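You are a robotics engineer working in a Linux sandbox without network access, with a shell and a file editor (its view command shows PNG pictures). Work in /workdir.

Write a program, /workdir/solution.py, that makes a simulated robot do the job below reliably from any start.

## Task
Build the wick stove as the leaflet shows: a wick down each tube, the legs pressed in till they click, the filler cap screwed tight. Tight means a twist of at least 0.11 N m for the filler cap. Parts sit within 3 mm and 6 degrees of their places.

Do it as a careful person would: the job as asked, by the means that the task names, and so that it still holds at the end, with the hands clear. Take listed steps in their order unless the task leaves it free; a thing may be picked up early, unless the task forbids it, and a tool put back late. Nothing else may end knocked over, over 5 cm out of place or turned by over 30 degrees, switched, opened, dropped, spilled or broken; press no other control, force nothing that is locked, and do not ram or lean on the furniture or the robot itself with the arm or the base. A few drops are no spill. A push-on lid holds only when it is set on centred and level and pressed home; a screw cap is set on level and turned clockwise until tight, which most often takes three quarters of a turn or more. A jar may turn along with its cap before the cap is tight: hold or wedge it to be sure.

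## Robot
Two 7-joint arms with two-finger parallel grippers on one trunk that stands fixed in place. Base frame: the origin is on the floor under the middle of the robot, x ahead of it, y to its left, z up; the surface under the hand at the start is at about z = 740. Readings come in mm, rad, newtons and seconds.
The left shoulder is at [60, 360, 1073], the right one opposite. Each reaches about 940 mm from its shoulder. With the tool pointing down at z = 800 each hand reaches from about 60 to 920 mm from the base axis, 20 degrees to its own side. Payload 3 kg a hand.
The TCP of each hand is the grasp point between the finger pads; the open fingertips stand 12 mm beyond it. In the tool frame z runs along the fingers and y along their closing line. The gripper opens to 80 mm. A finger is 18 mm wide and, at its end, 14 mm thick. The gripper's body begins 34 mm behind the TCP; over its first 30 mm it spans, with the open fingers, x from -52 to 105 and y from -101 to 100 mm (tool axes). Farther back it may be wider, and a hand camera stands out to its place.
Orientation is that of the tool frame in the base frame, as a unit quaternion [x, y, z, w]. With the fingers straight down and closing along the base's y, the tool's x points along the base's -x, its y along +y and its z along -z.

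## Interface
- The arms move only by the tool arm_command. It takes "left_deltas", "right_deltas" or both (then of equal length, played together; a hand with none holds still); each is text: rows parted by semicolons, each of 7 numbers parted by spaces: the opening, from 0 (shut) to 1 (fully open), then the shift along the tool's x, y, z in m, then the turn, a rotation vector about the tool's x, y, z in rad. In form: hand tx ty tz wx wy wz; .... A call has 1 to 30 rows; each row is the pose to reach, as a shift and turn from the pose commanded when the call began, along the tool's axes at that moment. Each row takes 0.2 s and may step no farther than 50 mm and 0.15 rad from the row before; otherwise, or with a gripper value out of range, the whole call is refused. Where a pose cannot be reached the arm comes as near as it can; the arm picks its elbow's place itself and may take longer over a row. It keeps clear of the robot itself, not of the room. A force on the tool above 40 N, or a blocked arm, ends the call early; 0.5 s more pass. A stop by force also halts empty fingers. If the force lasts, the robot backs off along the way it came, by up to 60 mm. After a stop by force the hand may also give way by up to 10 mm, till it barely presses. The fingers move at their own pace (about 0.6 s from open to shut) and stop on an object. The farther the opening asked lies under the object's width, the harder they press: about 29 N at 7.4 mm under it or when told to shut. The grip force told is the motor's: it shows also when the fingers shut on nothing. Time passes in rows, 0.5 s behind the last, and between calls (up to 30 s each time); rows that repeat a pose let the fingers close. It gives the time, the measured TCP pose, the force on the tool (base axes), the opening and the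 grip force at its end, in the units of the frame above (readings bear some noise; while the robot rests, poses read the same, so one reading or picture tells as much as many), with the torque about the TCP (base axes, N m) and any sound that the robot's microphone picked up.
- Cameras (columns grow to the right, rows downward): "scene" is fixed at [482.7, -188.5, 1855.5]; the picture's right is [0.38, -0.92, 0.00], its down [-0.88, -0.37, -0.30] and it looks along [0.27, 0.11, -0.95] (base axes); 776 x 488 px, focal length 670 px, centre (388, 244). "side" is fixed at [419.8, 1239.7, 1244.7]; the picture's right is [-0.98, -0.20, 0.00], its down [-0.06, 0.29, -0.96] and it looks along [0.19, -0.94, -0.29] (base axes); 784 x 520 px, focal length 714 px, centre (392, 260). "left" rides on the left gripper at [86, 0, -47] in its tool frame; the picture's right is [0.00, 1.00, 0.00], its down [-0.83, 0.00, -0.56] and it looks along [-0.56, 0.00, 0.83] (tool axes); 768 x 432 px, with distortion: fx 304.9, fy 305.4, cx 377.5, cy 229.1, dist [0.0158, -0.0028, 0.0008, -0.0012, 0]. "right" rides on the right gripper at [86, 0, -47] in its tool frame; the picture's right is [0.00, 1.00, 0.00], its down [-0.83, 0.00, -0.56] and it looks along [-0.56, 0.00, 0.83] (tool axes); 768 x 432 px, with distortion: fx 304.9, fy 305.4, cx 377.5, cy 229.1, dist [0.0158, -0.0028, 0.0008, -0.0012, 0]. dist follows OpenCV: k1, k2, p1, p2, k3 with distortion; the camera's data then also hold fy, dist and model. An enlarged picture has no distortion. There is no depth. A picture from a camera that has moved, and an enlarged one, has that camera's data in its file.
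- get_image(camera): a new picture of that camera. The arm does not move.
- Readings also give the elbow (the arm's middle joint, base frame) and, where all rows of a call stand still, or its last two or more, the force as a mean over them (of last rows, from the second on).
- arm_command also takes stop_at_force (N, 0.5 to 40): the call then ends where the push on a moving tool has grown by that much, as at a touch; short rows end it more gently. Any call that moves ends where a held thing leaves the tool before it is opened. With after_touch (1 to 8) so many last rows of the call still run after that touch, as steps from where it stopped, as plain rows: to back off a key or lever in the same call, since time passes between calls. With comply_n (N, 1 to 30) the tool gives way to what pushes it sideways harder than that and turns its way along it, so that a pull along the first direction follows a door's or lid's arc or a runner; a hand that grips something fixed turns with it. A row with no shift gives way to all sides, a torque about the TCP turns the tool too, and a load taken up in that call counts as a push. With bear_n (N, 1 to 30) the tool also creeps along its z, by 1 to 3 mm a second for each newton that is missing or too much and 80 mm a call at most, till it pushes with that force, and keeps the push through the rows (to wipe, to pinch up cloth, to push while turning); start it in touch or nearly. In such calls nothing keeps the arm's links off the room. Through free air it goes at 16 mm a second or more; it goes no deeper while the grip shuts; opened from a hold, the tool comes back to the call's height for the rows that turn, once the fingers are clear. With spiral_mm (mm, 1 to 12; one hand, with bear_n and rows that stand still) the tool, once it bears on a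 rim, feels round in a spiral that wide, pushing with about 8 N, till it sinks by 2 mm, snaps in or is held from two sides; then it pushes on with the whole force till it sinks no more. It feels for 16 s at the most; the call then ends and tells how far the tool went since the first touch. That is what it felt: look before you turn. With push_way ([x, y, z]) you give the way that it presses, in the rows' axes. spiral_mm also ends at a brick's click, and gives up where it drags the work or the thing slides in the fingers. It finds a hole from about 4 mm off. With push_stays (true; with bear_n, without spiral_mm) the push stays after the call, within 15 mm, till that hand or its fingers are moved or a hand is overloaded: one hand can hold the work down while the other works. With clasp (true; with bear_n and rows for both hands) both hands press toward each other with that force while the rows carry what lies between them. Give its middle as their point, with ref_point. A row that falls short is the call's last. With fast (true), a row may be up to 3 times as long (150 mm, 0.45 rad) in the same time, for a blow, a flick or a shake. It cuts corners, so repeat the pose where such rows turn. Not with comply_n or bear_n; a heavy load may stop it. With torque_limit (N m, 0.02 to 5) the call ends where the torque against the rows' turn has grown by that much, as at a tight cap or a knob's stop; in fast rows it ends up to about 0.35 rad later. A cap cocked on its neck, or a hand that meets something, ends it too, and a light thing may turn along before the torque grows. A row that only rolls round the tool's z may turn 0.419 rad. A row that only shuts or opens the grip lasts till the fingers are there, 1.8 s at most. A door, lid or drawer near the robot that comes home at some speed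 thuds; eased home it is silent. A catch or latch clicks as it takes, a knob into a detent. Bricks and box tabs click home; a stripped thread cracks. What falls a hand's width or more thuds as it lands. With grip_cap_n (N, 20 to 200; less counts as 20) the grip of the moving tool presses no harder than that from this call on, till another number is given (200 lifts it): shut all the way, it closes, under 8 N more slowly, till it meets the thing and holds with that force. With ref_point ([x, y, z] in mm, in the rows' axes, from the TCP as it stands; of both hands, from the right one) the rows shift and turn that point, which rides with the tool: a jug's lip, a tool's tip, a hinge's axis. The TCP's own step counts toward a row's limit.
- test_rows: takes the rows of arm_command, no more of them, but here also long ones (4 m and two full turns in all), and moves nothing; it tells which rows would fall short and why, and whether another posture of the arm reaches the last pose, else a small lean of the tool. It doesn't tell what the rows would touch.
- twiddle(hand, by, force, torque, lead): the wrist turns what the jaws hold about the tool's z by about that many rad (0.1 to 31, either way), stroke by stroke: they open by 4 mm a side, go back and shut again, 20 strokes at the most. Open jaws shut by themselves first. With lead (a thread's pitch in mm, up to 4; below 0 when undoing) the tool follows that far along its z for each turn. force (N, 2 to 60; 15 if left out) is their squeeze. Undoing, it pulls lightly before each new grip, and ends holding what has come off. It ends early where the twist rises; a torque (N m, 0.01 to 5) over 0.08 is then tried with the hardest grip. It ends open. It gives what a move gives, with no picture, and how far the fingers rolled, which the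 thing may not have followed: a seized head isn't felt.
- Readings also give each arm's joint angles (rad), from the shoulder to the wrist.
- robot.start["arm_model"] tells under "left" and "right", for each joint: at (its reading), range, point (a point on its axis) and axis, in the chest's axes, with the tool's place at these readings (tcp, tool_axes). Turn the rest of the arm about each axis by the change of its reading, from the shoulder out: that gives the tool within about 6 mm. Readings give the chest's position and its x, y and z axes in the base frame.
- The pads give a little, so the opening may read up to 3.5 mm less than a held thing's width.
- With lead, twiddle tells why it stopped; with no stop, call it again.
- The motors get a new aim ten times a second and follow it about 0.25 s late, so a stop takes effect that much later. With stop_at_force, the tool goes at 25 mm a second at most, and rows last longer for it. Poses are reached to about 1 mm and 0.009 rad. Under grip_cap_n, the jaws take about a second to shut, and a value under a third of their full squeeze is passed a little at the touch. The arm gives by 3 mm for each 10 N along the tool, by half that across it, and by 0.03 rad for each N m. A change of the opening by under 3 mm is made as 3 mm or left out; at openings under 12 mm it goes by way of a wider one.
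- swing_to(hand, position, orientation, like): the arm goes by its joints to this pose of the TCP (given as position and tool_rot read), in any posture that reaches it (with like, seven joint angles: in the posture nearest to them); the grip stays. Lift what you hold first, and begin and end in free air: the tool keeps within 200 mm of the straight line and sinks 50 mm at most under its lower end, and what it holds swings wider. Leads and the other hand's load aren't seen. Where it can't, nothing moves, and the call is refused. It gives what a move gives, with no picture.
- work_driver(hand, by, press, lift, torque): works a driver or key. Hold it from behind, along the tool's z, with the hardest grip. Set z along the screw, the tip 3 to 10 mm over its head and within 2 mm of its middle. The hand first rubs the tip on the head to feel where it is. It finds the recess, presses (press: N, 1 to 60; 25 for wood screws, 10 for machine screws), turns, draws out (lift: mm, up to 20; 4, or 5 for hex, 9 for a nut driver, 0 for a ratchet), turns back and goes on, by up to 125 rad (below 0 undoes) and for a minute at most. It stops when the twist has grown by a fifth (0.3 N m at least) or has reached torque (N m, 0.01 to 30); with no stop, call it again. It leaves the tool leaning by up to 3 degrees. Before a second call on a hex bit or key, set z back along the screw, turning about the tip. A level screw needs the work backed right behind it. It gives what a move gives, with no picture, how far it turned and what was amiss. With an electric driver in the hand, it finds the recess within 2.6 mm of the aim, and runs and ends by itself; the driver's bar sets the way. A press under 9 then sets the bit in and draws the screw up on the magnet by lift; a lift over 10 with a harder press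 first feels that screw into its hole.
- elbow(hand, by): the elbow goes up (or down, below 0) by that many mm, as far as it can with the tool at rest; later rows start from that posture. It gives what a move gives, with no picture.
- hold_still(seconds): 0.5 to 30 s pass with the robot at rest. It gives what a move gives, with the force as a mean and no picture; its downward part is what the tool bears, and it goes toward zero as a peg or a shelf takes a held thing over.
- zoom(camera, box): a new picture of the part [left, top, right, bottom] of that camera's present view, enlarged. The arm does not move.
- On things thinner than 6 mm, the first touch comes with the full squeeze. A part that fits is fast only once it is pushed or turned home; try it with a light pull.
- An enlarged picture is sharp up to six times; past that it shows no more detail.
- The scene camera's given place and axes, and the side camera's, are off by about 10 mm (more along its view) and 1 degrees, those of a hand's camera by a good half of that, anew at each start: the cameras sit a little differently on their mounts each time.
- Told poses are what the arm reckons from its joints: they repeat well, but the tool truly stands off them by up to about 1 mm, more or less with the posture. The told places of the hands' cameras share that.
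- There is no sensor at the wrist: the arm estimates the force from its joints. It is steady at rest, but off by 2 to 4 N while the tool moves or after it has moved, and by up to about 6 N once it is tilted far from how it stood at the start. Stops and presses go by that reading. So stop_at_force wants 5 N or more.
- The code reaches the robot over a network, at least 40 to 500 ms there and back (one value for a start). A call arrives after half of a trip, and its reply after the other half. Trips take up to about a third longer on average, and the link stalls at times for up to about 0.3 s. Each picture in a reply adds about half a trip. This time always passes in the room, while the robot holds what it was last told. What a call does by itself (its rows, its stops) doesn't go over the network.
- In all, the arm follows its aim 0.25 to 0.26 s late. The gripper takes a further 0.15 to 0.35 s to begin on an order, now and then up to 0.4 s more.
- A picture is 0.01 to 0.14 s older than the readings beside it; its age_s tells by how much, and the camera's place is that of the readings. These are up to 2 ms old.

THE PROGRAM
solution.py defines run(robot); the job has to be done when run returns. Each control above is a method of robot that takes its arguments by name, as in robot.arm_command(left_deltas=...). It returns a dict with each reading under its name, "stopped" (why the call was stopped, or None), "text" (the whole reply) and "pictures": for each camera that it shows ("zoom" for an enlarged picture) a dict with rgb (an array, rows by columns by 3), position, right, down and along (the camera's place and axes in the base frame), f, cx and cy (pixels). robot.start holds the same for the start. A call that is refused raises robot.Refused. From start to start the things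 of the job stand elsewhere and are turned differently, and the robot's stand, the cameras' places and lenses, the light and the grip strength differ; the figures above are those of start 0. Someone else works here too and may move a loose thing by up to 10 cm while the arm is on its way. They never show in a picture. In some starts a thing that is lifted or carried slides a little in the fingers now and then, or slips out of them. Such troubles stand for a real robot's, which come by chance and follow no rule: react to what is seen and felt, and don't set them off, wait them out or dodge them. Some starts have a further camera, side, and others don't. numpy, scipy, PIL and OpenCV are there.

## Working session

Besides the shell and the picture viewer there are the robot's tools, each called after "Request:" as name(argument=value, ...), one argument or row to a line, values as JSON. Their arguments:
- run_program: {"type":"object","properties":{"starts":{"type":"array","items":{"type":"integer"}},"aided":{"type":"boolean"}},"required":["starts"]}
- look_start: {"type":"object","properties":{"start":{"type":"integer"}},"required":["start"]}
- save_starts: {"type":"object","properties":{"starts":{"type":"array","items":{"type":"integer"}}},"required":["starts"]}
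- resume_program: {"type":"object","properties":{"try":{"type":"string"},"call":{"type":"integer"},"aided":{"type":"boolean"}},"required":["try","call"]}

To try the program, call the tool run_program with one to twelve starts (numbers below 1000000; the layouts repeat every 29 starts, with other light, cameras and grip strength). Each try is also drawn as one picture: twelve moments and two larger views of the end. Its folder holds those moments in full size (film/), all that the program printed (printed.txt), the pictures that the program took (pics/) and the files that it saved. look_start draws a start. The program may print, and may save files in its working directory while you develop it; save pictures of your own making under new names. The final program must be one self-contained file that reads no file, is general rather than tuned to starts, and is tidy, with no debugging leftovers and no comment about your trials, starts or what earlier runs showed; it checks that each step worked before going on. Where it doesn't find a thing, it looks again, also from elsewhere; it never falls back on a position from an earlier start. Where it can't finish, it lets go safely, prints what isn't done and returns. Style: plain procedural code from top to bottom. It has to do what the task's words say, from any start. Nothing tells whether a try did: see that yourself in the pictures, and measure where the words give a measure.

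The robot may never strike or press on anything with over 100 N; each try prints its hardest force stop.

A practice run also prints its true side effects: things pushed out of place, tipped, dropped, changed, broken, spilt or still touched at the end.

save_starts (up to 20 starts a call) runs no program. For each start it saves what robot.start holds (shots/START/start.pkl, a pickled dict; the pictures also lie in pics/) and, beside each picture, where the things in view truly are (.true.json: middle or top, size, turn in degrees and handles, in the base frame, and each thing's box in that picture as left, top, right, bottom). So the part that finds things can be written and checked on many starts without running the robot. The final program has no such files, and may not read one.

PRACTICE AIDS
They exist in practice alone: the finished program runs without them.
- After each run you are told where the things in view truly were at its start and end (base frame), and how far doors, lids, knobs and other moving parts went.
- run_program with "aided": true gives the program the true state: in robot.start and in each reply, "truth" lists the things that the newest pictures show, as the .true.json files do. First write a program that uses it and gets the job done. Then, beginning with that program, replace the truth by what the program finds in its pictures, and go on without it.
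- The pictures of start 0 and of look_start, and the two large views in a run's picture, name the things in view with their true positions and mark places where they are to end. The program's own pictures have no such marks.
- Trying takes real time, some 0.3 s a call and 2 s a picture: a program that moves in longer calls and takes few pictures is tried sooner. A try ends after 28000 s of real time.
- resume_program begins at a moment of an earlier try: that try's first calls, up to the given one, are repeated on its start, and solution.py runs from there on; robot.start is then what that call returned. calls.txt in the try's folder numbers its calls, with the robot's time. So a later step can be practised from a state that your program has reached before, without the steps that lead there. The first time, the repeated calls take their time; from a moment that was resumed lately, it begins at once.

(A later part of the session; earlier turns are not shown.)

Request:
run_program(
  starts=[58,59,60,61,62,63,64,65,66,67],
  aided=true,
)

```text
start 58: the program ran to its end; ended at 747 s after 428 calls; force stops 0; side effects: none; picture: runs/023_start58/film.png
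truly, at the start (base frame, mm): stove tank middle [806.0, -32.0, 792.0], turned 89.0 degrees; cotton wick middle [576.0, 244.0, 777.0], turned -85.0 degrees; cotton wick middle [616.0, 247.0, 777.0], turned -85.0 degrees; cotton wick middle [580.0, 204.0, 777.0], turned -85.0 degrees; cotton wick middle [619.0, 208.0, 777.0], turned -85.0 degrees; cotton wick middle [583.0, 164.0, 777.0], turned -85.0 degrees; cotton wick middle [623.0, 168.0, 777.0], turned -85.0 degrees; small burner sleeve middle [826.0, 436.0, 776.0], turned 176.0 degrees; large burner sleeve middle [790.0, 237.0, 775.0], turned 21.0 degrees; pan ring middle [828.0, -352.0, 755.0], turned -169.0 degrees; filler cap middle [581.0, 3.0, 751.0], turned 15.0 degrees; stove leg middle [610.0, -65.0, 811.0], turned -97.0 degrees; stove leg middle [605.0, -110.0, 811.0], turned -97.0 degrees; stove leg middle [599.0, -154.0, 811.0], turned -97.0 degrees; leg block middle [605.0, -110.0, 755.0], turned -97.0 degrees; wick block middle [599.0, 206.0, 753.0], turned -85.0 degrees
truly, at the end (base frame, mm): stove tank middle [787.0, -61.0, 792.0], turned -17.0 degrees; cotton wick middle [795.0, -101.0, 821.0], turned 45.0 degrees; cotton wick middle [757.0, -89.0, 821.0], turned 40.0 degrees; cotton wick middle [825.0, -73.0, 821.0], turned -26.0 degrees; cotton wick middle [747.0, -50.0, 821.0], turned -165.0 degrees; cotton wick middle [777.0, -21.0, 821.0], turned -87.0 degrees; cotton wick middle [816.0, -33.0, 821.0], turned -85.0 degrees; small burner sleeve middle [787.0, -61.0, 871.0], turned 180.0 degrees; large burner sleeve middle [787.0, -61.0, 870.0], turned 23.0 degrees; pan ring middle [789.0, -62.0, 924.0], turned -137.0 degrees; filler cap middle [759.0, -154.0, 823.0], turned 132.0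 degrees; stove leg middle [814.0, 30.0, 856.0], turned -98.0 degrees; stove leg middle [852.0, -130.0, 856.0], turned -148.0 degrees; stove leg middle [694.0, -83.0, 856.0], turned -96.0 degrees; wick block middle [599.0, 206.0, 753.0], turned -85.0 degrees; leg block middle [605.0, -109.0, 755.0], turned -97.0 degrees
#213 the fingers did not get hold of the tank
#428 The stove is built.
#428 cpu 57 s, 112 views

start 59: the program ran to its end; ended at 596 s after 328 calls; force stops 0; side effects: none; picture: runs/023_start59/film.png
truly, at the start (base frame, mm): stove tank middle [793.0, -55.0, 792.0], turned -92.0 degrees; cotton wick middle [631.0, 194.0, 777.0], turned -76.0 degrees; cotton wick middle [669.0, 204.0, 777.0], turned -76.0 degrees; cotton wick middle [640.0, 156.0, 777.0], turned -76.0 degrees; cotton wick middle [679.0, 165.0, 777.0], turned -76.0 degrees; cotton wick middle [650.0, 117.0, 777.0], turned -76.0 degrees; cotton wick middle [689.0, 126.0, 777.0], turned -76.0 degrees; small burner sleeve middle [659.0, 377.0, 776.0], turned 88.0 degrees; large burner sleeve middle [797.0, 173.0, 775.0], turned -81.0 degrees; pan ring middle [797.0, -365.0, 755.0], turned -73.0 degrees; filler cap middle [602.0, 32.0, 751.0], turned -156.0 degrees; stove leg middle [604.0, -275.0, 811.0], turned -83.0 degrees; stove leg middle [610.0, -320.0, 811.0], turned -83.0 degrees; stove leg middle [615.0, -365.0, 811.0], turned -83.0 degrees; leg block middle [610.0, -320.0, 755.0], turned -83.0 degrees; wick block middle [660.0, 160.0, 753.0], turned -76.0 degrees
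truly, at the end (base frame, mm): stove tank middle [695.0, -105.0, 792.0], turned -76.0 degrees; cotton wick middle [724.0, -77.0, 821.0], turned -72.0 degrees; cotton wick middle [656.0, -94.0, 821.0], turned -71.0 degrees; cotton wick middle [666.0, -134.0, 821.0], turned -71.0 degrees; cotton wick middle [685.0, -66.0, 821.0], turned -71.0 degrees; cotton wick middle [705.0, -145.0, 821.0], turned -71.0 degrees; cotton wick middle [734.0, -117.0, 821.0], turned -76.0 degrees; small burner sleeve middle [695.0, -106.0, 871.0], turned 87.0 degrees; large burner sleeve middle [695.0, -105.0, 870.0], turned -81.0 degrees; pan ring middle [696.0, -105.0, 924.0], turned -76.0 degrees; filler cap middle [601.0, -129.0, 823.0], turned 123.0 degrees; stove leg middle [629.0, -37.0, 856.0], turned -85.0 degrees; stove leg middle [787.0, -82.0, 856.0], turned -15.0 degrees; stove leg middle [669.0, -197.0, 856.0], turned -84.0 degrees; leg block middle [610.0, -320.0, 755.0], turned -82.0 degrees; wick block middle [660.0, 160.0, 753.0], turned -76.0 degrees
#328 The stove is built.
#328 cpu 38 s, 90 views

start 60: the program ran to its end; ended at 553 s after 339 calls; force stops 0; side effects: none; picture: runs/023_start60/film.png
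truly, at the start (base frame, mm): stove tank middle [821.0, -12.0, 792.0], turned -98.0 degrees; cotton wick middle [575.0, 209.0, 777.0], turned -93.0 degrees; cotton wick middle [615.0, 207.0, 777.0], turned -93.0 degrees; cotton wick middle [573.0, 169.0, 777.0], turned -93.0 degrees; cotton wick middle [613.0, 167.0, 777.0], turned -93.0 degrees; cotton wick middle [571.0, 129.0, 777.0], turned -93.0 degrees; cotton wick middle [611.0, 127.0, 777.0], turned -93.0 degrees; small burner sleeve middle [700.0, 451.0, 776.0], turned -32.0 degrees; large burner sleeve middle [830.0, 232.0, 775.0], turned -124.0 degrees; pan ring middle [811.0, -387.0, 755.0], turned 147.0 degrees; filler cap middle [591.0, -392.0, 751.0], turned 2.0 degrees; stove leg middle [618.0, -178.0, 811.0], turned -94.0 degrees; stove leg middle [615.0, -223.0, 811.0], turned -94.0 degrees; stove leg middle [613.0, -268.0, 811.0], turned -94.0 degrees; wick block middle [593.0, 168.0, 753.0], turned -93.0 degrees; leg block middle [615.0, -223.0, 755.0], turned -94.0 degrees
truly, at the end (base frame, mm): stove tank middle [732.0, -42.0, 792.0], turned -110.0 degrees; cotton wick middle [758.0, -74.0, 821.0], turned -88.0 degrees; cotton wick middle [772.0, -35.0, 821.0], turned -88.0 degrees; cotton wick middle [719.0, -81.0, 821.0], turned -167.0 degrees; cotton wick middle [692.0, -49.0, 821.0], turned -92.0 degrees; cotton wick middle [706.0, -11.0, 821.0], turned -85.0 degrees; cotton wick middle [747.0, -4.0, 821.0], turned -95.0 degrees; small burner sleeve middle [733.0, -43.0, 871.0], turned -29.0 degrees; large burner sleeve middle [733.0, -42.0, 870.0], turned -126.0 degrees; pan ring middle [731.0, -43.0, 924.0], turned 130.0 degrees; filler cap middle [641.0, -9.0, 823.0], turned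 9.0 degrees; stove leg middle [716.0, 51.0, 856.0], turned -92.0 degrees; stove leg middle [822.0, -75.0, 856.0], turned -12.0 degrees; stove leg middle [659.0, -103.0, 856.0], turned 8.0 degrees; leg block middle [615.0, -223.0, 755.0], turned -94.0 degrees; wick block middle [593.0, 168.0, 753.0], turned -93.0 degrees
#339 The stove is built.
#339 cpu 43 s, 93 views

start 61: the program ran to its end; ended at 620 s after 348 calls; force stops 0; side effects: none; picture: runs/023_start61/film.png
truly, at the start (base frame, mm): stove tank middle [797.0, 23.0, 792.0], turned -86.0 degrees; cotton wick middle [610.0, 293.0, 777.0], turned -95.0 degrees; cotton wick middle [650.0, 289.0, 777.0], turned -95.0 degrees; cotton wick middle [607.0, 253.0, 777.0], turned -95.0 degrees; cotton wick middle [646.0, 249.0, 777.0], turned -95.0 degrees; cotton wick middle [603.0, 213.0, 777.0], turned -95.0 degrees; cotton wick middle [643.0, 209.0, 777.0], turned -95.0 degrees; small burner sleeve middle [714.0, 389.0, 776.0], turned 152.0 degrees; large burner sleeve middle [882.0, 277.0, 775.0], turned 16.0 degrees; pan ring middle [789.0, -265.0, 755.0], turned 166.0 degrees; filler cap middle [603.0, 96.0, 751.0], turned 116.0 degrees; stove leg middle [603.0, -110.0, 811.0], turned -92.0 degrees; stove leg middle [601.0, -155.0, 811.0], turned -92.0 degrees; stove leg middle [599.0, -200.0, 811.0], turned -92.0 degrees; leg block middle [601.0, -155.0, 755.0], turned -92.0 degrees; wick block middle [627.0, 251.0, 753.0], turned -95.0 degrees
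truly, at the end (base frame, mm): stove tank middle [745.0, -13.0, 792.0], turned -119.0 degrees; cotton wick middle [766.0, -48.0, 821.0], turned -99.0 degrees; cotton wick middle [787.0, -13.0, 821.0], turned -99.0 degrees; cotton wick middle [704.0, -13.0, 821.0], turned -96.0 degrees; cotton wick middle [725.0, -49.0, 821.0], turned -95.0 degrees; cotton wick middle [765.0, 23.0, 821.0], turned -94.0 degrees; cotton wick middle [725.0, 22.0, 821.0], turned -102.0 degrees; small burner sleeve middle [746.0, -14.0, 871.0], turned 153.0 degrees; large burner sleeve middle [746.0, -13.0, 870.0], turned -36.0 degrees; pan ring middle [743.0, -14.0, 924.0], turned 121.0 degrees; filler cap middle [661.0, 35.0, 823.0], turned 115.0 degrees; stove leg middle [744.0, 82.0, 856.0], turned -90.0 degrees; stove leg middle [828.0, -59.0, 856.0], turned 159.0 degrees; stove leg middle [663.0, -61.0, 856.0], turned 19.0 degrees; wick block middle [626.0, 251.0, 753.0], turned -96.0 degrees; leg block middle [601.0, -155.0, 755.0], turned -92.0 degrees
#348 The stove is built.
#348 cpu 37 s, 94 views

start 62: the program ran to its end; ended at 542 s after 335 calls; force stops 0; side effects: none; picture: runs/023_start62/film.png
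truly, at the start (base frame, mm): stove tank middle [795.0, -43.0, 792.0], turned -18.0 degrees; cotton wick middle [632.0, 245.0, 777.0], turned -63.0 degrees; cotton wick middle [668.0, 264.0, 777.0], turned -63.0 degrees; cotton wick middle [651.0, 210.0, 777.0], turned -63.0 degrees; cotton wick middle [686.0, 228.0, 777.0], turned -63.0 degrees; cotton wick middle [669.0, 174.0, 777.0], turned -63.0 degrees; cotton wick middle [705.0, 193.0, 777.0], turned -63.0 degrees; small burner sleeve middle [771.0, 405.0, 776.0], turned 21.0 degrees; large burner sleeve middle [910.0, 224.0, 775.0], turned -103.0 degrees; pan ring middle [817.0, -448.0, 755.0], turned 3.0 degrees; filler cap middle [576.0, 36.0, 751.0], turned 41.0 degrees; stove leg middle [648.0, -281.0, 811.0], turned -113.0 degrees; stove leg middle [630.0, -322.0, 811.0], turned -113.0 degrees; stove leg middle [612.0, -364.0, 811.0], turned -113.0 degrees; leg block middle [630.0, -322.0, 755.0], turned -113.0 degrees; wick block middle [668.0, 219.0, 753.0], turned -63.0 degrees
truly, at the end (base frame, mm): stove tank middle [710.0, -86.0, 792.0], turned -50.0 degrees; cotton wick middle [684.0, -54.0, 821.0], turned -76.0 degrees; cotton wick middle [724.0, -47.0, 821.0], turned -60.0 degrees; cotton wick middle [669.0, -93.0, 821.0], turned -58.0 degrees; cotton wick middle [696.0, -124.0, 821.0], turned -62.0 degrees; cotton wick middle [751.0, -78.0, 821.0], turned -58.0 degrees; cotton wick middle [737.0, -117.0, 821.0], turned -139.0 degrees; small burner sleeve middle [710.0, -86.0, 871.0], turned 23.0 degrees; large burner sleeve middle [710.0, -85.0, 870.0], turned -107.0 degrees; pan ring middle [712.0, -84.0, 924.0], turned -50.0 degrees; filler cap middle [636.0, -148.0, 823.0],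 turned 47.0 degrees; stove leg middle [621.0, -54.0, 856.0], turned -111.0 degrees; stove leg middle [727.0, -179.0, 856.0], turned -109.0 degrees; stove leg middle [782.0, -24.0, 856.0], turned -109.0 degrees; leg block middle [630.0, -322.0, 755.0], turned -113.0 degrees; wick block middle [668.0, 219.0, 753.0], turned -62.0 degrees
#335 The stove is built.
#335 cpu 37 s, 90 views

start 63: the program ran to its end; ended at 552 s after 333 calls; force stops 0; side effects: none; picture: runs/023_start63/film.png
truly, at the start (base frame, mm): stove tank middle [823.0, 47.0, 792.0], turned -91.0 degrees; cotton wick middle [597.0, 332.0, 777.0], turned -104.0 degrees; cotton wick middle [635.0, 322.0, 777.0], turned -104.0 degrees; cotton wick middle [587.0, 293.0, 777.0], turned -104.0 degrees; cotton wick middle [625.0, 283.0, 777.0], turned -104.0 degrees; cotton wick middle [577.0, 255.0, 777.0], turned -104.0 degrees; cotton wick middle [615.0, 245.0, 777.0], turned -104.0 degrees; small burner sleeve middle [633.0, 408.0, 776.0], turned 98.0 degrees; large burner sleeve middle [908.0, 258.0, 775.0], turned -69.0 degrees; pan ring middle [794.0, -297.0, 755.0], turned 6.0 degrees; filler cap middle [615.0, 95.0, 751.0], turned 129.0 degrees; stove leg middle [620.0, -60.0, 811.0], turned -87.0 degrees; stove leg middle [622.0, -105.0, 811.0], turned -87.0 degrees; stove leg middle [625.0, -150.0, 811.0], turned -87.0 degrees; leg block middle [622.0, -105.0, 755.0], turned -87.0 degrees; wick block middle [606.0, 288.0, 753.0], turned -104.0 degrees
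truly, at the end (base frame, mm): stove tank middle [780.0, -3.0, 792.0], turned -119.0 degrees; cotton wick middle [801.0, -38.0, 821.0], turned -121.0 degrees; cotton wick middle [821.0, -3.0, 821.0], turned -111.0 degrees; cotton wick middle [800.0, 32.0, 821.0], turned 179.0 degrees; cotton wick middle [760.0, -39.0, 821.0], turned 105.0 degrees; cotton wick middle [759.0, 31.0, 821.0], turned -127.0 degrees; cotton wick middle [739.0, -4.0, 821.0], turned -161.0 degrees; small burner sleeve middle [780.0, -3.0, 871.0], turned 96.0 degrees; large burner sleeve middle [780.0, -3.0, 870.0], turned -94.0 degrees; pan ring middle [779.0, -1.0, 924.0], turned 1.0 degrees; filler cap middle [695.0, 44.0, 823.0], turned -6.0 degrees; stove leg middle [698.0, -52.0, 856.0], turned -9.0 degrees; stove leg middle [779.0, 92.0, 856.0], turned -88.0 degrees; stove leg middle [863.0, -50.0, 856.0], turned -119.0 degrees; wick block middle [606.0, 289.0, 753.0], turned -104.0 degrees; leg block middle [622.0, -105.0, 755.0], turned -87.0 degrees
#333 The stove is built.
#333 cpu 38 s, 89 views

start 64: the program ran to its end; ended at 670 s after 331 calls; force stops 0; side effects: none; picture: runs/023_start64/film.png
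truly, at the start (base frame, mm): stove tank middle [779.0, 65.0, 792.0], turned -92.0 degrees; cotton wick middle [574.0, 328.0, 777.0], turned -93.0 degrees; cotton wick middle [614.0, 325.0, 777.0], turned -93.0 degrees; cotton wick middle [571.0, 288.0, 777.0], turned -93.0 degrees; cotton wick middle [611.0, 285.0, 777.0], turned -93.0 degrees; cotton wick middle [569.0, 248.0, 777.0], turned -93.0 degrees; cotton wick middle [609.0, 245.0, 777.0], turned -93.0 degrees; small burner sleeve middle [898.0, 300.0, 776.0], turned 144.0 degrees; large burner sleeve middle [771.0, 416.0, 775.0], turned -8.0 degrees; pan ring middle [808.0, -213.0, 755.0], turned 5.0 degrees; filler cap middle [547.0, -161.0, 751.0], turned 5.0 degrees; stove leg middle [612.0, -136.0, 811.0], turned -88.0 degrees; stove leg middle [613.0, -181.0, 811.0], turned -88.0 degrees; stove leg middle [615.0, -226.0, 811.0], turned -88.0 degrees; leg block middle [613.0, -181.0, 755.0], turned -88.0 degrees; wick block middle [591.0, 287.0, 753.0], turned -93.0 degrees
truly, at the end (base frame, mm): stove tank middle [708.0, 22.0, 792.0], turned -108.0 degrees; cotton wick middle [747.0, 31.0, 821.0], turned -91.0 degrees; cotton wick middle [695.0, -17.0, 821.0], turned -104.0 degrees; cotton wick middle [668.0, 13.0, 821.0], turned -95.0 degrees; cotton wick middle [736.0, -7.0, 821.0], turned -92.0 degrees; cotton wick middle [680.0, 52.0, 821.0], turned -95.0 degrees; cotton wick middle [720.0, 61.0, 821.0], turned -99.0 degrees; small burner sleeve middle [708.0, 23.0, 871.0], turned 143.0 degrees; large burner sleeve middle [707.0, 22.0, 870.0], turned -50.0 degrees; pan ring middle [707.0, 24.0, 924.0], turned 12.0 degrees; filler cap middle [615.0, 52.0, 823.0], turned -173.0 degrees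; stove leg middle [687.0, 115.0, 856.0], turned -87.0 degrees; stove leg middle [638.0, -42.0, 856.0], turned -18.0 degrees; stove leg middle [798.0, -6.0, 856.0], turned -48.0 degrees; wick block middle [591.0, 288.0, 753.0], turned -93.0 degrees; leg block middle [613.0, -181.0, 755.0], turned -88.0 degrees
#331 The stove is built.
#331 cpu 37 s, 90 views

start 65: the program ran to its end; ended at 577 s after 345 calls; force stops 0; side effects: none; picture: runs/023_start65/film.png
truly, at the start (base frame, mm): stove tank middle [824.0, 74.0, 792.0], turned -97.0 degrees; cotton wick middle [646.0, 381.0, 777.0], turned -95.0 degrees; cotton wick middle [686.0, 378.0, 777.0], turned -95.0 degrees; cotton wick middle [642.0, 341.0, 777.0], turned -95.0 degrees; cotton wick middle [682.0, 338.0, 777.0], turned -95.0 degrees; cotton wick middle [639.0, 301.0, 777.0], turned -95.0 degrees; cotton wick middle [679.0, 298.0, 777.0], turned -95.0 degrees; small burner sleeve middle [766.0, 355.0, 776.0], turned 164.0 degrees; large burner sleeve middle [911.0, 340.0, 775.0], turned -120.0 degrees; pan ring middle [815.0, -239.0, 755.0], turned 64.0 degrees; filler cap middle [621.0, 138.0, 751.0], turned 159.0 degrees; stove leg middle [617.0, -16.0, 811.0], turned -91.0 degrees; stove leg middle [616.0, -61.0, 811.0], turned -91.0 degrees; stove leg middle [615.0, -106.0, 811.0], turned -91.0 degrees; wick block middle [662.0, 339.0, 753.0], turned -95.0 degrees; leg block middle [616.0, -61.0, 755.0], turned -91.0 degrees
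truly, at the end (base frame, mm): stove tank middle [791.0, 10.0, 792.0], turned -125.0 degrees; cotton wick middle [832.0, 7.0, 821.0], turned -98.0 degrees; cotton wick middle [809.0, -26.0, 821.0], turned -97.0 degrees; cotton wick middle [815.0, 43.0, 821.0], turned -162.0 degrees; cotton wick middle [767.0, -23.0, 821.0], turned -156.0 degrees; cotton wick middle [774.0, 47.0, 821.0], turned -93.0 degrees; cotton wick middle [750.0, 14.0, 821.0], turned -92.0 degrees; small burner sleeve middle [791.0, 10.0, 871.0], turned 161.0 degrees; large burner sleeve middle [792.0, 10.0, 870.0], turned -139.0 degrees; pan ring middle [790.0, 10.0, 924.0], turned 115.0 degrees; filler cap middle [712.0, 66.0, 823.0], turned 161.0 degrees; stove leg middle [869.0, -44.0, 856.0], turned -76.0 degrees; stove leg middle [800.0, 105.0, 856.0], turned -95.0 degrees; stove leg middle [705.0, -30.0, 856.0], turned -94.0 degrees; wick block middle [662.0, 340.0, 753.0], turned -95.0 degrees; leg block middle [616.0, -61.0, 755.0], turned -91.0 degrees
#35 the fingers did not get hold of the tank
#345 The stove is built.
#345 cpu 42 s, 93 views

start 66: the program ran to its end; ended at 625 s after 379 calls; force stops 0; side effects: none; picture: runs/023_start66/film.png
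truly, at the start (base frame, mm): stove tank middle [796.0, 69.0, 792.0], turned -98.0 degrees; cotton wick middle [698.0, 342.0, 777.0], turned -94.0 degrees; cotton wick middle [737.0, 339.0, 777.0], turned -94.0 degrees; cotton wick middle [695.0, 302.0, 777.0], turned -94.0 degrees; cotton wick middle [735.0, 299.0, 777.0], turned -94.0 degrees; cotton wick middle [692.0, 262.0, 777.0], turned -94.0 degrees; cotton wick middle [732.0, 260.0, 777.0], turned -94.0 degrees; small burner sleeve middle [703.0, 449.0, 776.0], turned 174.0 degrees; large burner sleeve middle [942.0, 330.0, 775.0], turned 179.0 degrees; pan ring middle [827.0, -246.0, 755.0], turned -55.0 degrees; filler cap middle [592.0, 357.0, 751.0], turned -98.0 degrees; stove leg middle [611.0, -186.0, 811.0], turned -92.0 degrees; stove leg middle [609.0, -231.0, 811.0], turned -92.0 degrees; stove leg middle [608.0, -276.0, 811.0], turned -92.0 degrees; leg block middle [609.0, -231.0, 755.0], turned -92.0 degrees; wick block middle [715.0, 301.0, 753.0], turned -94.0 degrees
truly, at the end (base frame, mm): stove tank middle [696.0, 17.0, 792.0], turned -99.0 degrees; cotton wick middle [734.0, 32.0, 821.0], turned -129.0 degrees; cotton wick middle [657.0, 2.0, 821.0], turned -129.0 degrees; cotton wick middle [689.0, -23.0, 821.0], turned -166.0 degrees; cotton wick middle [664.0, 43.0, 821.0], turned -161.0 degrees; cotton wick middle [702.0, 58.0, 821.0], turned -123.0 degrees; cotton wick middle [728.0, -8.0, 821.0], turned -161.0 degrees; small burner sleeve middle [696.0, 18.0, 871.0], turned 173.0 degrees; large burner sleeve middle [696.0, 19.0, 870.0], turned 175.0 degrees; pan ring middle [695.0, 20.0, 924.0], turned 21.0 degrees; filler cap middle [600.0, 32.0, 823.0], turned 105.0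 degrees; stove leg middle [790.0, 3.0, 856.0], turned -89.0 degrees; stove leg middle [636.0, -57.0, 856.0], turned 20.0 degrees; stove leg middle [661.0, 106.0, 856.0], turned -88.0 degrees; leg block middle [609.0, -231.0, 755.0], turned -92.0 degrees; wick block middle [715.0, 301.0, 753.0], turned -94.0 degrees
#146 the wick 2 slipped out of the left hand
#379 The stove is built.
#379 cpu 63 s, 106 views

start 67: the program ran to its end; ended at 547 s after 342 calls; force stops 0; side effects: none; picture: runs/023_start67/film.png
truly, at the start (base frame, mm): stove tank middle [805.0, 71.0, 792.0], turned -80.0 degrees; cotton wick middle [677.0, 335.0, 777.0], turned -91.0 degrees; cotton wick middle [716.0, 334.0, 777.0], turned -91.0 degrees; cotton wick middle [676.0, 295.0, 777.0], turned -91.0 degrees; cotton wick middle [716.0, 294.0, 777.0], turned -91.0 degrees; cotton wick middle [675.0, 255.0, 777.0], turned -91.0 degrees; cotton wick middle [715.0, 254.0, 777.0], turned -91.0 degrees; small burner sleeve middle [624.0, 428.0, 776.0], turned -8.0 degrees; large burner sleeve middle [924.0, 309.0, 775.0], turned -12.0 degrees; pan ring middle [847.0, -273.0, 755.0], turned 75.0 degrees; filler cap middle [734.0, -108.0, 751.0], turned 102.0 degrees; stove leg middle [608.0, -163.0, 811.0], turned -106.0 degrees; stove leg middle [596.0, -206.0, 811.0], turned -106.0 degrees; stove leg middle [584.0, -249.0, 811.0], turned -106.0 degrees; leg block middle [596.0, -206.0, 755.0], turned -106.0 degrees; wick block middle [696.0, 294.0, 753.0], turned -91.0 degrees
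truly, at the end (base frame, mm): stove tank middle [699.0, 57.0, 792.0], turned -119.0 degrees; cotton wick middle [739.0, 58.0, 821.0], turned -83.0 degrees; cotton wick middle [679.0, 21.0, 821.0], turned -126.0 degrees; cotton wick middle [720.0, 23.0, 821.0], turned -84.0 degrees; cotton wick middle [678.0, 93.0, 821.0], turned -143.0 degrees; cotton wick middle [658.0, 57.0, 821.0], turned -89.0 degrees; cotton wick middle [720.0, 93.0, 821.0], turned -91.0 degrees; small burner sleeve middle [700.0, 57.0, 871.0], turned -33.0 degrees; large burner sleeve middle [700.0, 57.0, 870.0], turned -12.0 degrees; pan ring middle [697.0, 56.0, 924.0], turned 121.0 degrees; filler cap middle [615.0, 105.0, 823.0], turned 103.0 degrees; stove leg middle [698.0, 152.0, 856.0], turned -78.0 degrees; stove leg middle [782.0, 11.0, 856.0], turned -109.0 degrees; stove leg middle [617.0, 9.0, 856.0], turned -109.0 degrees; wick block middle [693.0, 296.0, 753.0], turned -92.0 degrees; leg block middle [596.0, -206.0, 755.0], turned -106.0 degrees
#342 The stove is built.
#342 cpu 37 s, 91 views
```

```bash
cd /workdir && ls && cat build.sh && wc -l src/*.py && python tools/odd.py 023 2>&1 | head -60
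```

```text
__pycache__
build.sh
dev
final.py
pics
runs
shots
solution.py
src
src_v1
src_v2
start0
tmp
tools
cd /workdir; cat src/[a-y]_*.py > final.py; if [ "$1" = final ]; then cp final.py solution.py; else cat final.py src/z_dev.py $1 > solution.py; fi; python -m py_compile solution.py; wc -l final.py
   93 src/a_geom.py
   85 src/b_model.py
  122 src/c_world.py
  170 src/d_arm.py
  306 src/e_sight.py
  146 src/f_look.py
  233 src/g_plan.py
  299 src/h_job.py
   68 src/z_dev.py
 1522 total
023_start58: 43 settle tank 0.43 709.0 [0.5, 0.1, 0.0]
   53 settle tank 0.4 743.0 [0.0, 0.5, -0.0]
   200 settle tank 0.44 654.0 [0.7, -0.7, -0.0]
   216 settle tank 0.27 574.0 [4.1, -1.2, 0.0]
   223 wick 3/10 btn/slide_tank [788 -38 857] F[ 1 -2  0] w0.0 slip
   232 wick 3/10 btn/slide_tank [789 -40 857] F[-1 -2  0] w0.0 slip
   244 settle tank 0.49 662.0 [0.0, -0.4, 0.0]
   254 settle tank 0.18 557.0 [-0.2, 1.9, -0.0]
023_start59: 299 547.3 measure_held leg 3 0.0 at [614.0, -365.0, 973.0] tilt 1 true-est [1.8, -0.1, 2.3] tilt 1 0s
   314 settle ring 0.92 215.0 [3.1, 1.1, -0.5]
023_start60: 127 settle tank 0.62 617.0 [-0.6, 0.3, -0.0]
   145 settle tank 0.65 581.0 [-0.2, -0.4, 0.0]
   163 settle tank 0.65 600.0 [-0.4, -0.5, 0.0]
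   176 settle tank 0.84 611.0 [-0.8, -2.2, -0.0]
   181 settle tank 0.85 611.0 [-0.9, -2.1, -0.0]
   194 settle tank 0.76 522.0 [-0.3, -2.1, 0.0]
   199 settle tank 0.69 547.0 [-0.3, -2.1, -0.0]
   201 settle wick block 0.94 229.0 [-1.0, -1.8, -0.0]
023_start61: 39 settle tank 0.6 717.0 [-0.5, -0.1, 0.0]
   140 276.8 measure_held wick 2 0.0 at [602.0, 214.0, 911.0] tilt 0 true-est [-0.3, 0.2, -0.4] tilt 0 0s
   245 settle large sleeve 0.05 121.0 [-44.4, 6.9, -0.2]
023_start62: 41 settle tank 0.6 713.0 [-0.8, 0.4, 0.0]
   318 settle ring 0.93 282.0 [0.7, 3.8, -0.5]
   320 settle ring 0.94 245.0 [0.2, 3.7, -0.5]
023_start63: 
023_start64: 221 settle small sleeve 0.98 59.0 [0.6, -1.7, 0.0]
023_start65: 33  slide_tank/grasp/feel [825  74 857] F[-3 -1  2] w63.9 stop
   38 settle tank 0.1 711.0 [-59.9, 23.0, 0.0]
   330 settle ring 0.95 265.0 [-2.9, 1.5, -0.5]
023_start66: 146 wick 2/0 set_in/travel/move [677 136 952] F[-1  0  3] w0.0 thud
   177 settle tank 0.93 560.0 [-1.7, -1.1, -0.0]
   184 settle wick block 0.84 388.0 [-1.4, -2.3, -0.0]
   195 settle tank 0.95 519.0 [-1.7, -0.9, -0.0]
   200 settle tank 0.92 497.0 [-1.8, -1.1, -0.0]
   218 settle tank 0.92 572.0 [-1.5, -1.0, -0.0]
   231 settle tank 0.93 566.0 [-1.7, -0.9, -0.0]
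   249 settle tank 0.89 499.0 [-1.9, -0.8, -0.0]
023_start67: 171 settle wick block 0.58 334.0 [0.4, -0.3, 0.0]
   173 settle wick block 0.56 331.0 [0.3, 0.0, 0.0]
   196 337.2 measure_held wick 5 0.0 at [719.0, 335.0, 936.0] tilt 6 true-est [-1.7, 0.8, -2.7] tilt 5 0s
```

```bash
cd /workdir && cat src/a_geom.py src/b_model.py src/c_world.py src/d_arm.py
```

```text
"""Builds the wick stove in the leaflet's order: filler cap, wicks, small sleeve, large sleeve, legs, pan ring.

Things are found and measured by fitting edge models to pictures from the hand cameras.
Lengths are in mm. Poses are 4 x 4 matrices; many functions also take stacks of them.
"""
import cv2
import numpy as np
from scipy.ndimage import minimum_filter
from scipy.optimize import least_squares
from scipy.spatial.distance import cdist
from scipy.spatial.transform import Rotation

# ---------------------------------------------------------------- geometry

TABLE = 740.0
UP = np.array([0.0, 0.0, 1.0])


def frame(position=(0, 0, 0), turn=(0, 0, 0)):
    position, turn = np.broadcast_arrays(position, turn)
    pose = np.tile(np.eye(4), (*turn.shape[:-1], 1, 1))
    pose[..., :3, :3] = Rotation.from_rotvec(np.array(turn, float)).as_matrix()
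    pose[..., :3, 3] = position
    return pose


def upright(x=0, y=0, z=0, yaw=0):
    return frame((x, y, z), np.multiply.outer(yaw, UP))


def sloped(degrees):
    return frame(turn=np.multiply.outer(np.radians(degrees), (0, 1, 0)))


def inverse(pose):
    return np.linalg.inv(pose)


def apply(pose, points):
    return np.asarray(points) @ pose[..., :3, :3].swapaxes(-1, -2) + pose[..., None, :3, 3]


def raised(pose, height):
    return frame(np.multiply.outer(height, UP)) @ pose


def length(vectors):
    return np.linalg.norm(vectors, axis=-1)


def unit(vectors):
    return vectors / (length(vectors)[..., None] + 1e-9)


def yaw_of(pose):
    return np.arctan2(pose[..., 1, 0], pose[..., 0, 0])


def turn_of(pose):
    return Rotation.from_matrix(pose[..., :3, :3]).as_rotvec()


def apart(first, second):
    return length(first[..., :3, 3] - second[..., :3, 3])


def angle_between(first, second):
    return length(turn_of(inverse(first) @ second))


def polar(radius, degrees):
    return radius * np.cos(np.radians(degrees)), radius * np.sin(np.radians(degrees))


def combined(firsts, seconds):
    """Every pose of the first stack, followed by every pose of the second."""
    return (np.reshape(firsts, (-1, 1, 4, 4)) @ seconds).reshape(-1, 4, 4)


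def thinned(rows, count):
    return rows[np.unique(np.linspace(0, len(rows) - 1, count).astype(int))]


def grid(xs, ys, zs):
    return np.stack(np.meshgrid(xs, ys, zs), -1).reshape(-1, 3)


def poses_around(pose, span, step, yaws=(0,), lifts=(0,)):
    steps = np.arange(-(span // step), span // step + 1) * step
    shifts = grid(steps, steps, lifts)[:, None]
    poses = np.tile(np.float32(upright(yaw=yaws) @ pose), (len(shifts), 1, 1, 1))
    poses[..., :3, 3] = pose[:3, 3] + shifts
    return poses.reshape(-1, 4, 4)


# ---------------------------------------------------------------- shapes
# An edge is a row: point, tangent, and how far the outline stands off the point as seen by a camera.
# A solid is a tube along z: x, y, inner radius, outer radius, bottom, top.

def circle(x, y, z, radius):
    a = np.linspace(0, 2 * np.pi, int(8 * np.sqrt(radius)), endpoint=False)
    return np.c_[x + radius * np.cos(a), y + radius * np.sin(a), z + 0 * a, -np.sin(a), np.cos(a), 0 * a, 0 * a]


def line(start, end, aside=0.0):
    way = np.subtract(end, start)
    count = int(2 * np.sqrt(length(way)))
    along = (np.arange(count) + 0.5) / count
    return np.c_[start + along[:, None] * way, np.tile([*unit(way), aside], (count, 1))]


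def flanks(x, y, radius, bottom, top):
    return np.vstack([line((x, y, bottom), (x, y, top), side * radius) for side in (1, -1)])


def rectangle(x, y, z):
    corners = [(x, y, z), (-x, y, z), (-x, -y, z), (x, -y, z)]
    return np.vstack([line(corners[i - 1], corners[i]) for i in range(4)])


def bevel(x, y, z, radius, lower_radius, depth):
    return np.vstack([circle(x, y, z, radius), circle(x, y, z - depth, lower_radius)])


def shape(height, edges, solids, repeats=0):
    """repeats is how often the shape looks the same in a full turn, or 0 if it is round."""
    return dict(height=height, edges=np.vstack(edges), solids=solids, repeats=repeats)


TUBES = [polar(41, 30 + 60 * i) for i in range(6)]
SOCKETS = [polar(95, 60 + 120 * i) for i in range(3)]
WICK_HOLES = [(x, y) for x in (-40, 0, 40) for y in (-20, 20)]
LEG_HOLES = [(x, 0) for x in (-45, 0, 45)]
NECK = circle(97, 0, 85.3, 8.4)
SHAPES = {
    'tank': shape(
        104,
        [bevel(0, 0, 103.1, 62.5, 59.9, 0), circle(0, 0, 104, 21), bevel(0, 0, 50, 113, 119.7, 8.3),
         NECK, flanks(97, 0, 10.3, 52, 74)]
        + [bevel(x, y, 95.4, 6.5, 4.4, 2.3) for x, y in TUBES]
        + [bevel(x, y, 70.1, 7.8, 5.7, 2) for x, y in SOCKETS] + [circle(x, y, 70.1, 10.5) for x, y in SOCKETS],
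        [(0, 0, 0, 119.7, 0, 41.7), (0, 0, 0, 113, 0, 50), (0, 0, 0, 62.5, 50, 93), (0, 0, 59, 62.5, 92, 103),
         (0, 0, 0, 23.5, 92, 101), (97, 0, 0, 10.3, 50, 85)] + [(x, y, 0, 10.5, 50, 68) for x, y in SOCKETS], 1),
    'ring': shape(
        31,
        [bevel(0, 0, 13, r, r, 3.8) for r in (84.2, 105.8)] + [bevel(x, y, 13.7, 3.6, 13.5, 13.5) for x, y in SOCKETS]
        + [line((*polar(43, a), z), (*polar(end, a), z), side)
           for a in (0, 120, 240) for side in (-2.4, 2.4) for z, end in ((15.1, 82), (29.7, 102))],
        [(0, 0, 84.2, 105.8, 9.2, 13)] + [(x, y, 0, 13.5, 0, 13.7) for x, y in SOCKETS]
        + [(*polar(r, a), 0, 2.4, 15, 29.7) for a in (0, 120, 240) for r in range(42, 104, 4)], 3),
    'large sleeve': shape(
        70.4, [bevel(0, 0, z, 56.9, 53.7, 0) for z in (0, 70.4)] + [flanks(0, 0, 56.9, 0, 70)],
        [(0, 0, 53.7, 56.9, 0, 70.4)]),
    'leg block': shape(30, [rectangle(70, 28, 30)] + [circle(x, y, 30, 6.3) for x, y in LEG_HOLES], [], 2),
    'wick block': shape(26, [rectangle(62, 40, 26)] + [circle(x, y, 26, 5) for x, y in WICK_HOLES], [], 2),
    'small sleeve': shape(
        72, [bevel(0, 0, 69, 28, 28, 69), circle(0, 0, 0, 25), flanks(0, 0, 28, 0, 69)], [(0, 0, 0, 28, 0, 69)]),
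    'cap': shape(
        22, [bevel(0, 0, 0, 16, 13.2, 0), circle(0, 0, 1.5, 11.6), bevel(0, 0, 22, 14, 15.9, 3),
             flanks(0, 0, 16.2, 1, 18)],
        [(0, 0, 0, 15.9, 1.5, 19), (0, 0, 13.2, 15.9, 0, 2), (0, 0, 0, 14, 18, 22)]),
    'wick': shape(
        63, [bevel(0, 0, 63, 3.1, 3.1, 63), flanks(0, 0, 4, 2, 46), flanks(0, 0, 4, 46, 61)],
        [(0, 0, 0, 4, 2, 61), (0, 0, 0, 3.1, 0, 63)]),
    'leg': shape(
        131, [bevel(0, 0, 117.5, 5.5, 5.5, 115.5), flanks(0, 0, 5.5, 2, 117), flanks(0, 0, 3, 118, 127)],
        [(0, 0, 0, 5.5, 2, 117.5), (0, 0, 0, 3, 0, 130)]),
}
# Spots on a thing, and the bounds of their brightness (against the whole picture), redness and yellowness.
COLOURS = {
    'tank': (circle(0, 0, 50, 108), (0, -9, -9), (9, -0.2, 9)),
    'ring': (circle(0, 0, 13, 95), (0, -9, -9), (0.8, 0.22, 9)),
    'large sleeve': (circle(0, 0, 70.4, 55.3), (0.6, -0.25, -9), (9, 0.2, 9)),
    'small sleeve': (circle(0, 0, 70, 20), (0.6, -0.25, -9), (9, 0.16, 9)),
    'cap': (circle(0, 0, 21, 14), (0.4, 0.18, 0.45), (9, 9, 9)),
    'wick': (line((0, 0, 2), (0, 0, 61)), (0.8, -0.25, -9), (9, 0.16, 9)),
    'leg': (line((0, 0, 2), (0, 0, 117)), (0, -9, -9), (0.7, 9, 9)),
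}


# ---------------------------------------------------------------- what is where

SIDES = {'left': 1, 'right': -1}
readings = {}  # the robot's newest readings
openings = {}  # hand: the opening asked of it
mounts = {}  # hand: how its camera sits off the place that the robot tells
things = {}  # name: (holder, pose in the holder); a holder is 'room', 'nowhere', a hand or another thing
heard = set()  # the sounds since a part was last lifted
aims = []  # the tool pose last aimed at
shunned = []  # the tool poses that led to trouble with the present part


class Trouble(Exception):
    """A step did not work."""


def kind(name):
    return name.rstrip(' 123456')


def where(name):
    if name in ('room', 'nowhere'):
        return np.eye(4)
    if name in SIDES:
        return frame(readings[name + '_position'], Rotation.from_quat(readings[name + '_tool_rot']).as_rotvec())
    holder, pose = things[name]
    return where(holder) @ pose


def centre_of(name):
    return upright(z=SHAPES[kind(name)]['height'] / 2)


def middle(name, pose=None):
    return ((where(name) if pose is None else pose) @ centre_of(name))[..., :3, 3]


def ends(name):
    """A part's own axes, and the same turned end for end."""
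    return centre_of(name) @ frame(turn=[(0, 0, 0), (np.pi, 0, 0)]) @ inverse(centre_of(name))


def note(name, pose, holder=None):
    holder = holder or things[name][0]
    things[name] = holder, inverse(where(holder)) @ frame(pose[:3, 3], turn_of(pose))


def lose(name):
    note(name, where(name), 'nowhere')


def held_by(holder):
    return [name for name in things if things[name][0] == holder]


def family(name):
    return [name] + [member for child in held_by(name) for member in family(child)]


def known():
    return [name for root in ('room', *SIDES) for name in family(root)[1:]]


def outline(name):
    return np.vstack([apply(where(member), SHAPES[kind(member)]['edges'][:, :3]) for member in family(name)])


def skin(name):
    """Points all over a part, about its middle, on which it can come to rest."""
    points = np.vstack([circle(x, y, z, outer)[:, :3] for x, y, _, outer, bottom, top in SHAPES[kind(name)]['solids']
                        for z in np.linspace(bottom, top, 2 + int((top - bottom) / 14))])
    return apply(inverse(centre_of(name)), thinned(points, 400))


def cells(points):
    return np.round((points[..., :2] + (0, 1000)) / 2).clip(0, 999).astype(np.int32)


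def height_map(skip=None, margin=0):
    """The top of whatever stands on the table, but for one thing, in cells of 2 mm and widened by margin."""
    heights = np.full((1000, 1000), TABLE, np.float32)
    for name in set(family('room')[1:]) - set(family(skip)):
        pose = where(name)
        pieces = [(apply(pose, bevel(x, y, top, outer, outer, top - bottom)[:, :3]), inner)
                  for x, y, inner, outer, bottom, top in SHAPES[kind(name)]['solids']]
        for points, inner in pieces or [(apply(pose, SHAPES[name]['edges'][:, :3]), 0)]:
            layer = np.zeros_like(heights)
            cv2.fillConvexPoly(layer, cv2.convexHull(cells(points)), float(points[:, 2].max()))
            if inner and abs(pose[2, 2]) > 0.99:
                cv2.circle(layer, cells(points.mean(0)).tolist(), int(inner / 2), 0, -1)
            np.maximum(heights, layer, out=heights)
    return cv2.dilate(heights, cv2.getStructuringElement(cv2.MORPH_ELLIPSE, (margin + 1, margin + 1)))


def clearance(heights, points):
    """How far each set of points could sink before it meets the height map."""
    spots = cells(points)
    return (points[..., 2] - heights[spots[..., 1], spots[..., 0]]).min(-1)


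def gap_under(name):
    return clearance(height_map(name), apply(where(name) @ centre_of(name), skin(name)))


def box_points(x, y, z, spacing):
    return grid(*[np.linspace(low, high, 2 + int((high - low) / spacing)) for low, high in (x, y, z)])


def hand_points(opening):
    """Points that fill the fingers, the gripper's body, the camera and the flange, in the tool's axes."""
    half = opening / 2
    finger = np.vstack([box_points((-9, 9), (half, half + 14), (-8, 12), 6),
                        box_points((-10, 10), (half, half + 20), (-18, -9), 8),
                        box_points((-11, 11), (half, half + 27), (-34, -19), 10)])
    return np.vstack([finger, finger * (1, -1, 1),
                      box_points((-22, 22), (-101, 101), (-44, -34), 11),
                      box_points((-32, 32), (-101, 101), (-64, -54), 14),
                      box_points((-52, -20), (-35, 35), (-90, -47), 14),
                      box_points((35, 107), (-45, 45), (-78, -44), 14),
                      box_points((-55, 55), (-55, 55), (-200, -100), 30)])


# ---------------------------------------------------------------- reach

def shoulder(hand):
    return np.add(readings['chest position'], readings['arm_model'][hand]['point'][0])


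def bearing(hand, position):
    way = np.subtract(position, shoulder(hand))
    return np.arctan2(way[..., 1], way[..., 0])


def nearer_hand(position):
    return min(SIDES, key=lambda hand: length(position - shoulder(hand)))


def other_hand(hand):
    return 'left' if hand == 'right' else 'right'


def tool_pose(position, heading, tilt):
    """Fingers down and camera toward heading; a tilt (degrees) swings the fingers forward and the camera up."""
    return upright(*position, heading) @ sloped(-tilt) @ np.diag([1, -1, -1, 1])


def facing(hand, position, tilt, swivel=0):
    """A tool pose with the camera away from the shoulder, or swivelled outward from there (degrees)."""
    return tool_pose(position, bearing(hand, position) + SIDES[hand] * np.radians(swivel), tilt)


def lean_and_swivel(hand, pose):
    axis = np.cross(-UP, pose[..., :3, 2])
    lean = unit(axis) * np.arctan2(length(axis), -pose[..., 2, 2])[..., None]
    swivel = np.degrees(yaw_of(frame(turn=-lean) @ pose) - bearing(hand, pose[..., :3, 3])) * SIDES[hand]
    return lean, (swivel + 45) % 360 - 45


def outward(hand, pose):
    """How much of the tool's lean is straight away from the shoulder."""
    return (pose[..., :2, 2] * unit(pose[..., :2, 3] - shoulder(hand)[:2])).sum(-1)


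def sideways(hand, pose):
    return length(pose[..., :2, 2]) - outward(hand, pose)


def wrist_bend(hand, pose):
    """About how far the wrist is bent (rad). While it is nearly straight, the arm steers the tool poorly."""
    way = pose[..., :3, 3] - shoulder(hand)
    return 0.002 * length(way[..., :2]) + 0.0018 * way[..., 2] - 1.6 * outward(hand, pose) - 0.13


def twist(hand):
    """How far the upper arm or the forearm is rolled (rad)."""
    return np.abs(readings[hand + '_joint angles'])[[2, 4]].max()


def easy(hand, pose):
    """Whether the arm takes this pose in its plain posture, elbow up and forearm untwisted."""
    lean, swivel = lean_and_swivel(hand, pose)
    return (abs(swivel - 135) < 152) & (length(lean) < 0.66) & (sideways(hand, pose) < 0.3)


def overreach(hand, pose):
    flange = pose[..., :3, 3] - 207 * pose[..., :3, 2] - shoulder(hand)
    return np.hypot(length(np.cross(flange, pose[..., :3, 2])) - 88, (flange * pose[..., :3, 2]).sum(-1)) - 709


def within_reach(hand, pose, spare=0):
    """The same tool pose, drawn in toward the shoulder if it is too far out."""
    pose = pose.copy()
    for _ in range(5):
        excess = np.maximum(0, overreach(hand, pose) + spare)
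        pose[..., :2, 3] -= unit(pose[..., :2, 3] - shoulder(hand)[:2]) * excess[..., None]
    return pose


# ---------------------------------------------------------------- moving

def command(robot, hand, poses, **options):
    """Take the tool through these poses. Give the reason if it was stopped."""
    rows = [(openings[hand] / 80, *step[:3, 3] / 1000, *turn_of(step)) for step in inverse(where(hand)) @ poses]
    text = ';'.join(' '.join(f'{value:.6f}' for value in row) for row in rows)
    take_note(hand, robot.arm_command(**{hand + '_deltas': text}, **options))
    return readings['stopped']


def take_note(hand, reply):
    readings.update(reply)
    heard.update({'snap'} if 'snap' in reply['text'] else ())
    for name in held_by(hand):
        if readings[hand + '_width'] < 1.5 or 'left the tool' in reply['text']:
            lose(name)
            raise Trouble(f'the {name} slipped out of the {hand} hand')


def path(hand, goal, stride):
    """Poses along a straight line, the wrist turning the way round that keeps it off its limit."""
    start = where(hand)
    (first_lean, first_swivel), (last_lean, last_swivel) = lean_and_swivel(hand, start), lean_and_swivel(hand, goal)
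    swivels = np.radians(np.unwrap([first_swivel, last_swivel], discont=325, period=360)) * SIDES[hand]
    first = np.r_[start[:3, 3], first_lean, bearing(hand, start[:3, 3]) + swivels[0]]
    last = np.r_[goal[:3, 3], last_lean, bearing(hand, goal[:3, 3]) + swivels[1]]
    count = 1 + int(max(apart(start, goal) / stride, length((last - first)[3:]) / 0.125))
    return [within_reach(hand, frame(step[:3], step[3:6]) @ tool_pose((0, 0, 0), step[6], 0))
            for step in np.linspace(first, last, count + 1)[1:]]


def move(robot, hand, goal, stride=35):
    poses = path(hand, goal, stride)
    stopped = command(robot, hand, poses[:22])
    if stopped or apart(where(hand), poses[:22][-1]) > 6 or angle_between(where(hand), poses[:22][-1]) > 0.06:
        raise Trouble(f'the {hand} arm did not get there: {stopped or "out of its reach"}')
    if len(poses) > 22:
        move(robot, hand, goal, stride)


def feel(robot, hand, goal, force=7):
    """Go down slowly, stop at a touch, and leave no push behind."""
    stopped = command(robot, hand, path(hand, goal, max(3, apart(where(hand), goal) / 28)), stop_at_force=force)
    short = where(hand)[2, 3] - goal[2, 3]
    if short > 2 and not stopped:
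        command(robot, hand, [raised(where(hand), short)])


def set_jaws(robot, hand, opening):
    openings[hand] = opening
    command(robot, hand, [where(hand)] * 2)
    return readings[hand + '_width']


def aloft(hand, pose):
    """The same tool pose, raised until the hand and its load pass over everything on the table."""
    load = [apply(inverse(where(hand)), outline(name)) for name in held_by(hand)]
    lowest = apply(pose, np.vstack([hand_points(80), *load]))[:, 2].min()
    highest = max([TABLE + 137] + [outline(name)[:, 2].max() for name in held_by('room') + ['tank']])
    return raised(pose, max(0, highest + (60 if held_by('nowhere') else 25) - lowest))


def rise(robot, hand):
    if apart(where(hand), aloft(hand, where(hand))) > 2:
        move(robot, hand, aloft(hand, where(hand)), 20)


def park(robot, hand):
    """Take the hand aside, and there bring the arm back into its plain posture if it has drifted from that."""
    rest = facing(hand, (600, 20 + 400 * SIDES[hand], TABLE + 320), 20, 20)
    rest = raised(aloft(hand, rest), 60) if held_by(hand) else rest
    if apart(where(hand), rest) > 10:
        rise(robot, hand)
        move(robot, hand, rest)
    if twist(hand) > 0.7:
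        take_note(hand, robot.swing_to(hand=hand, position=rest[:3, 3].tolist(), like=[0, -0.1, 0, 2.3, 0, 0.6, -2.8],
                                       orientation=Rotation.from_rotvec(turn_of(rest)).as_quat().tolist()))


def travel(robot, hand, goal, opening=None):
    """Go up, across and down to the goal."""
    rise(robot, hand)
    if twist(hand) > 1.3 and easy(hand, where(hand)) and apart(aloft(hand, goal), where(hand)) > 60:
        park(robot, hand)
    openings[hand] = opening or openings[hand]
    if apart(goal, aloft(hand, goal)) > 2:
        move(robot, hand, aloft(hand, goal))
    move(robot, hand, goal)


def make_way(robot, hand):
    park(robot, other_hand(hand))
```

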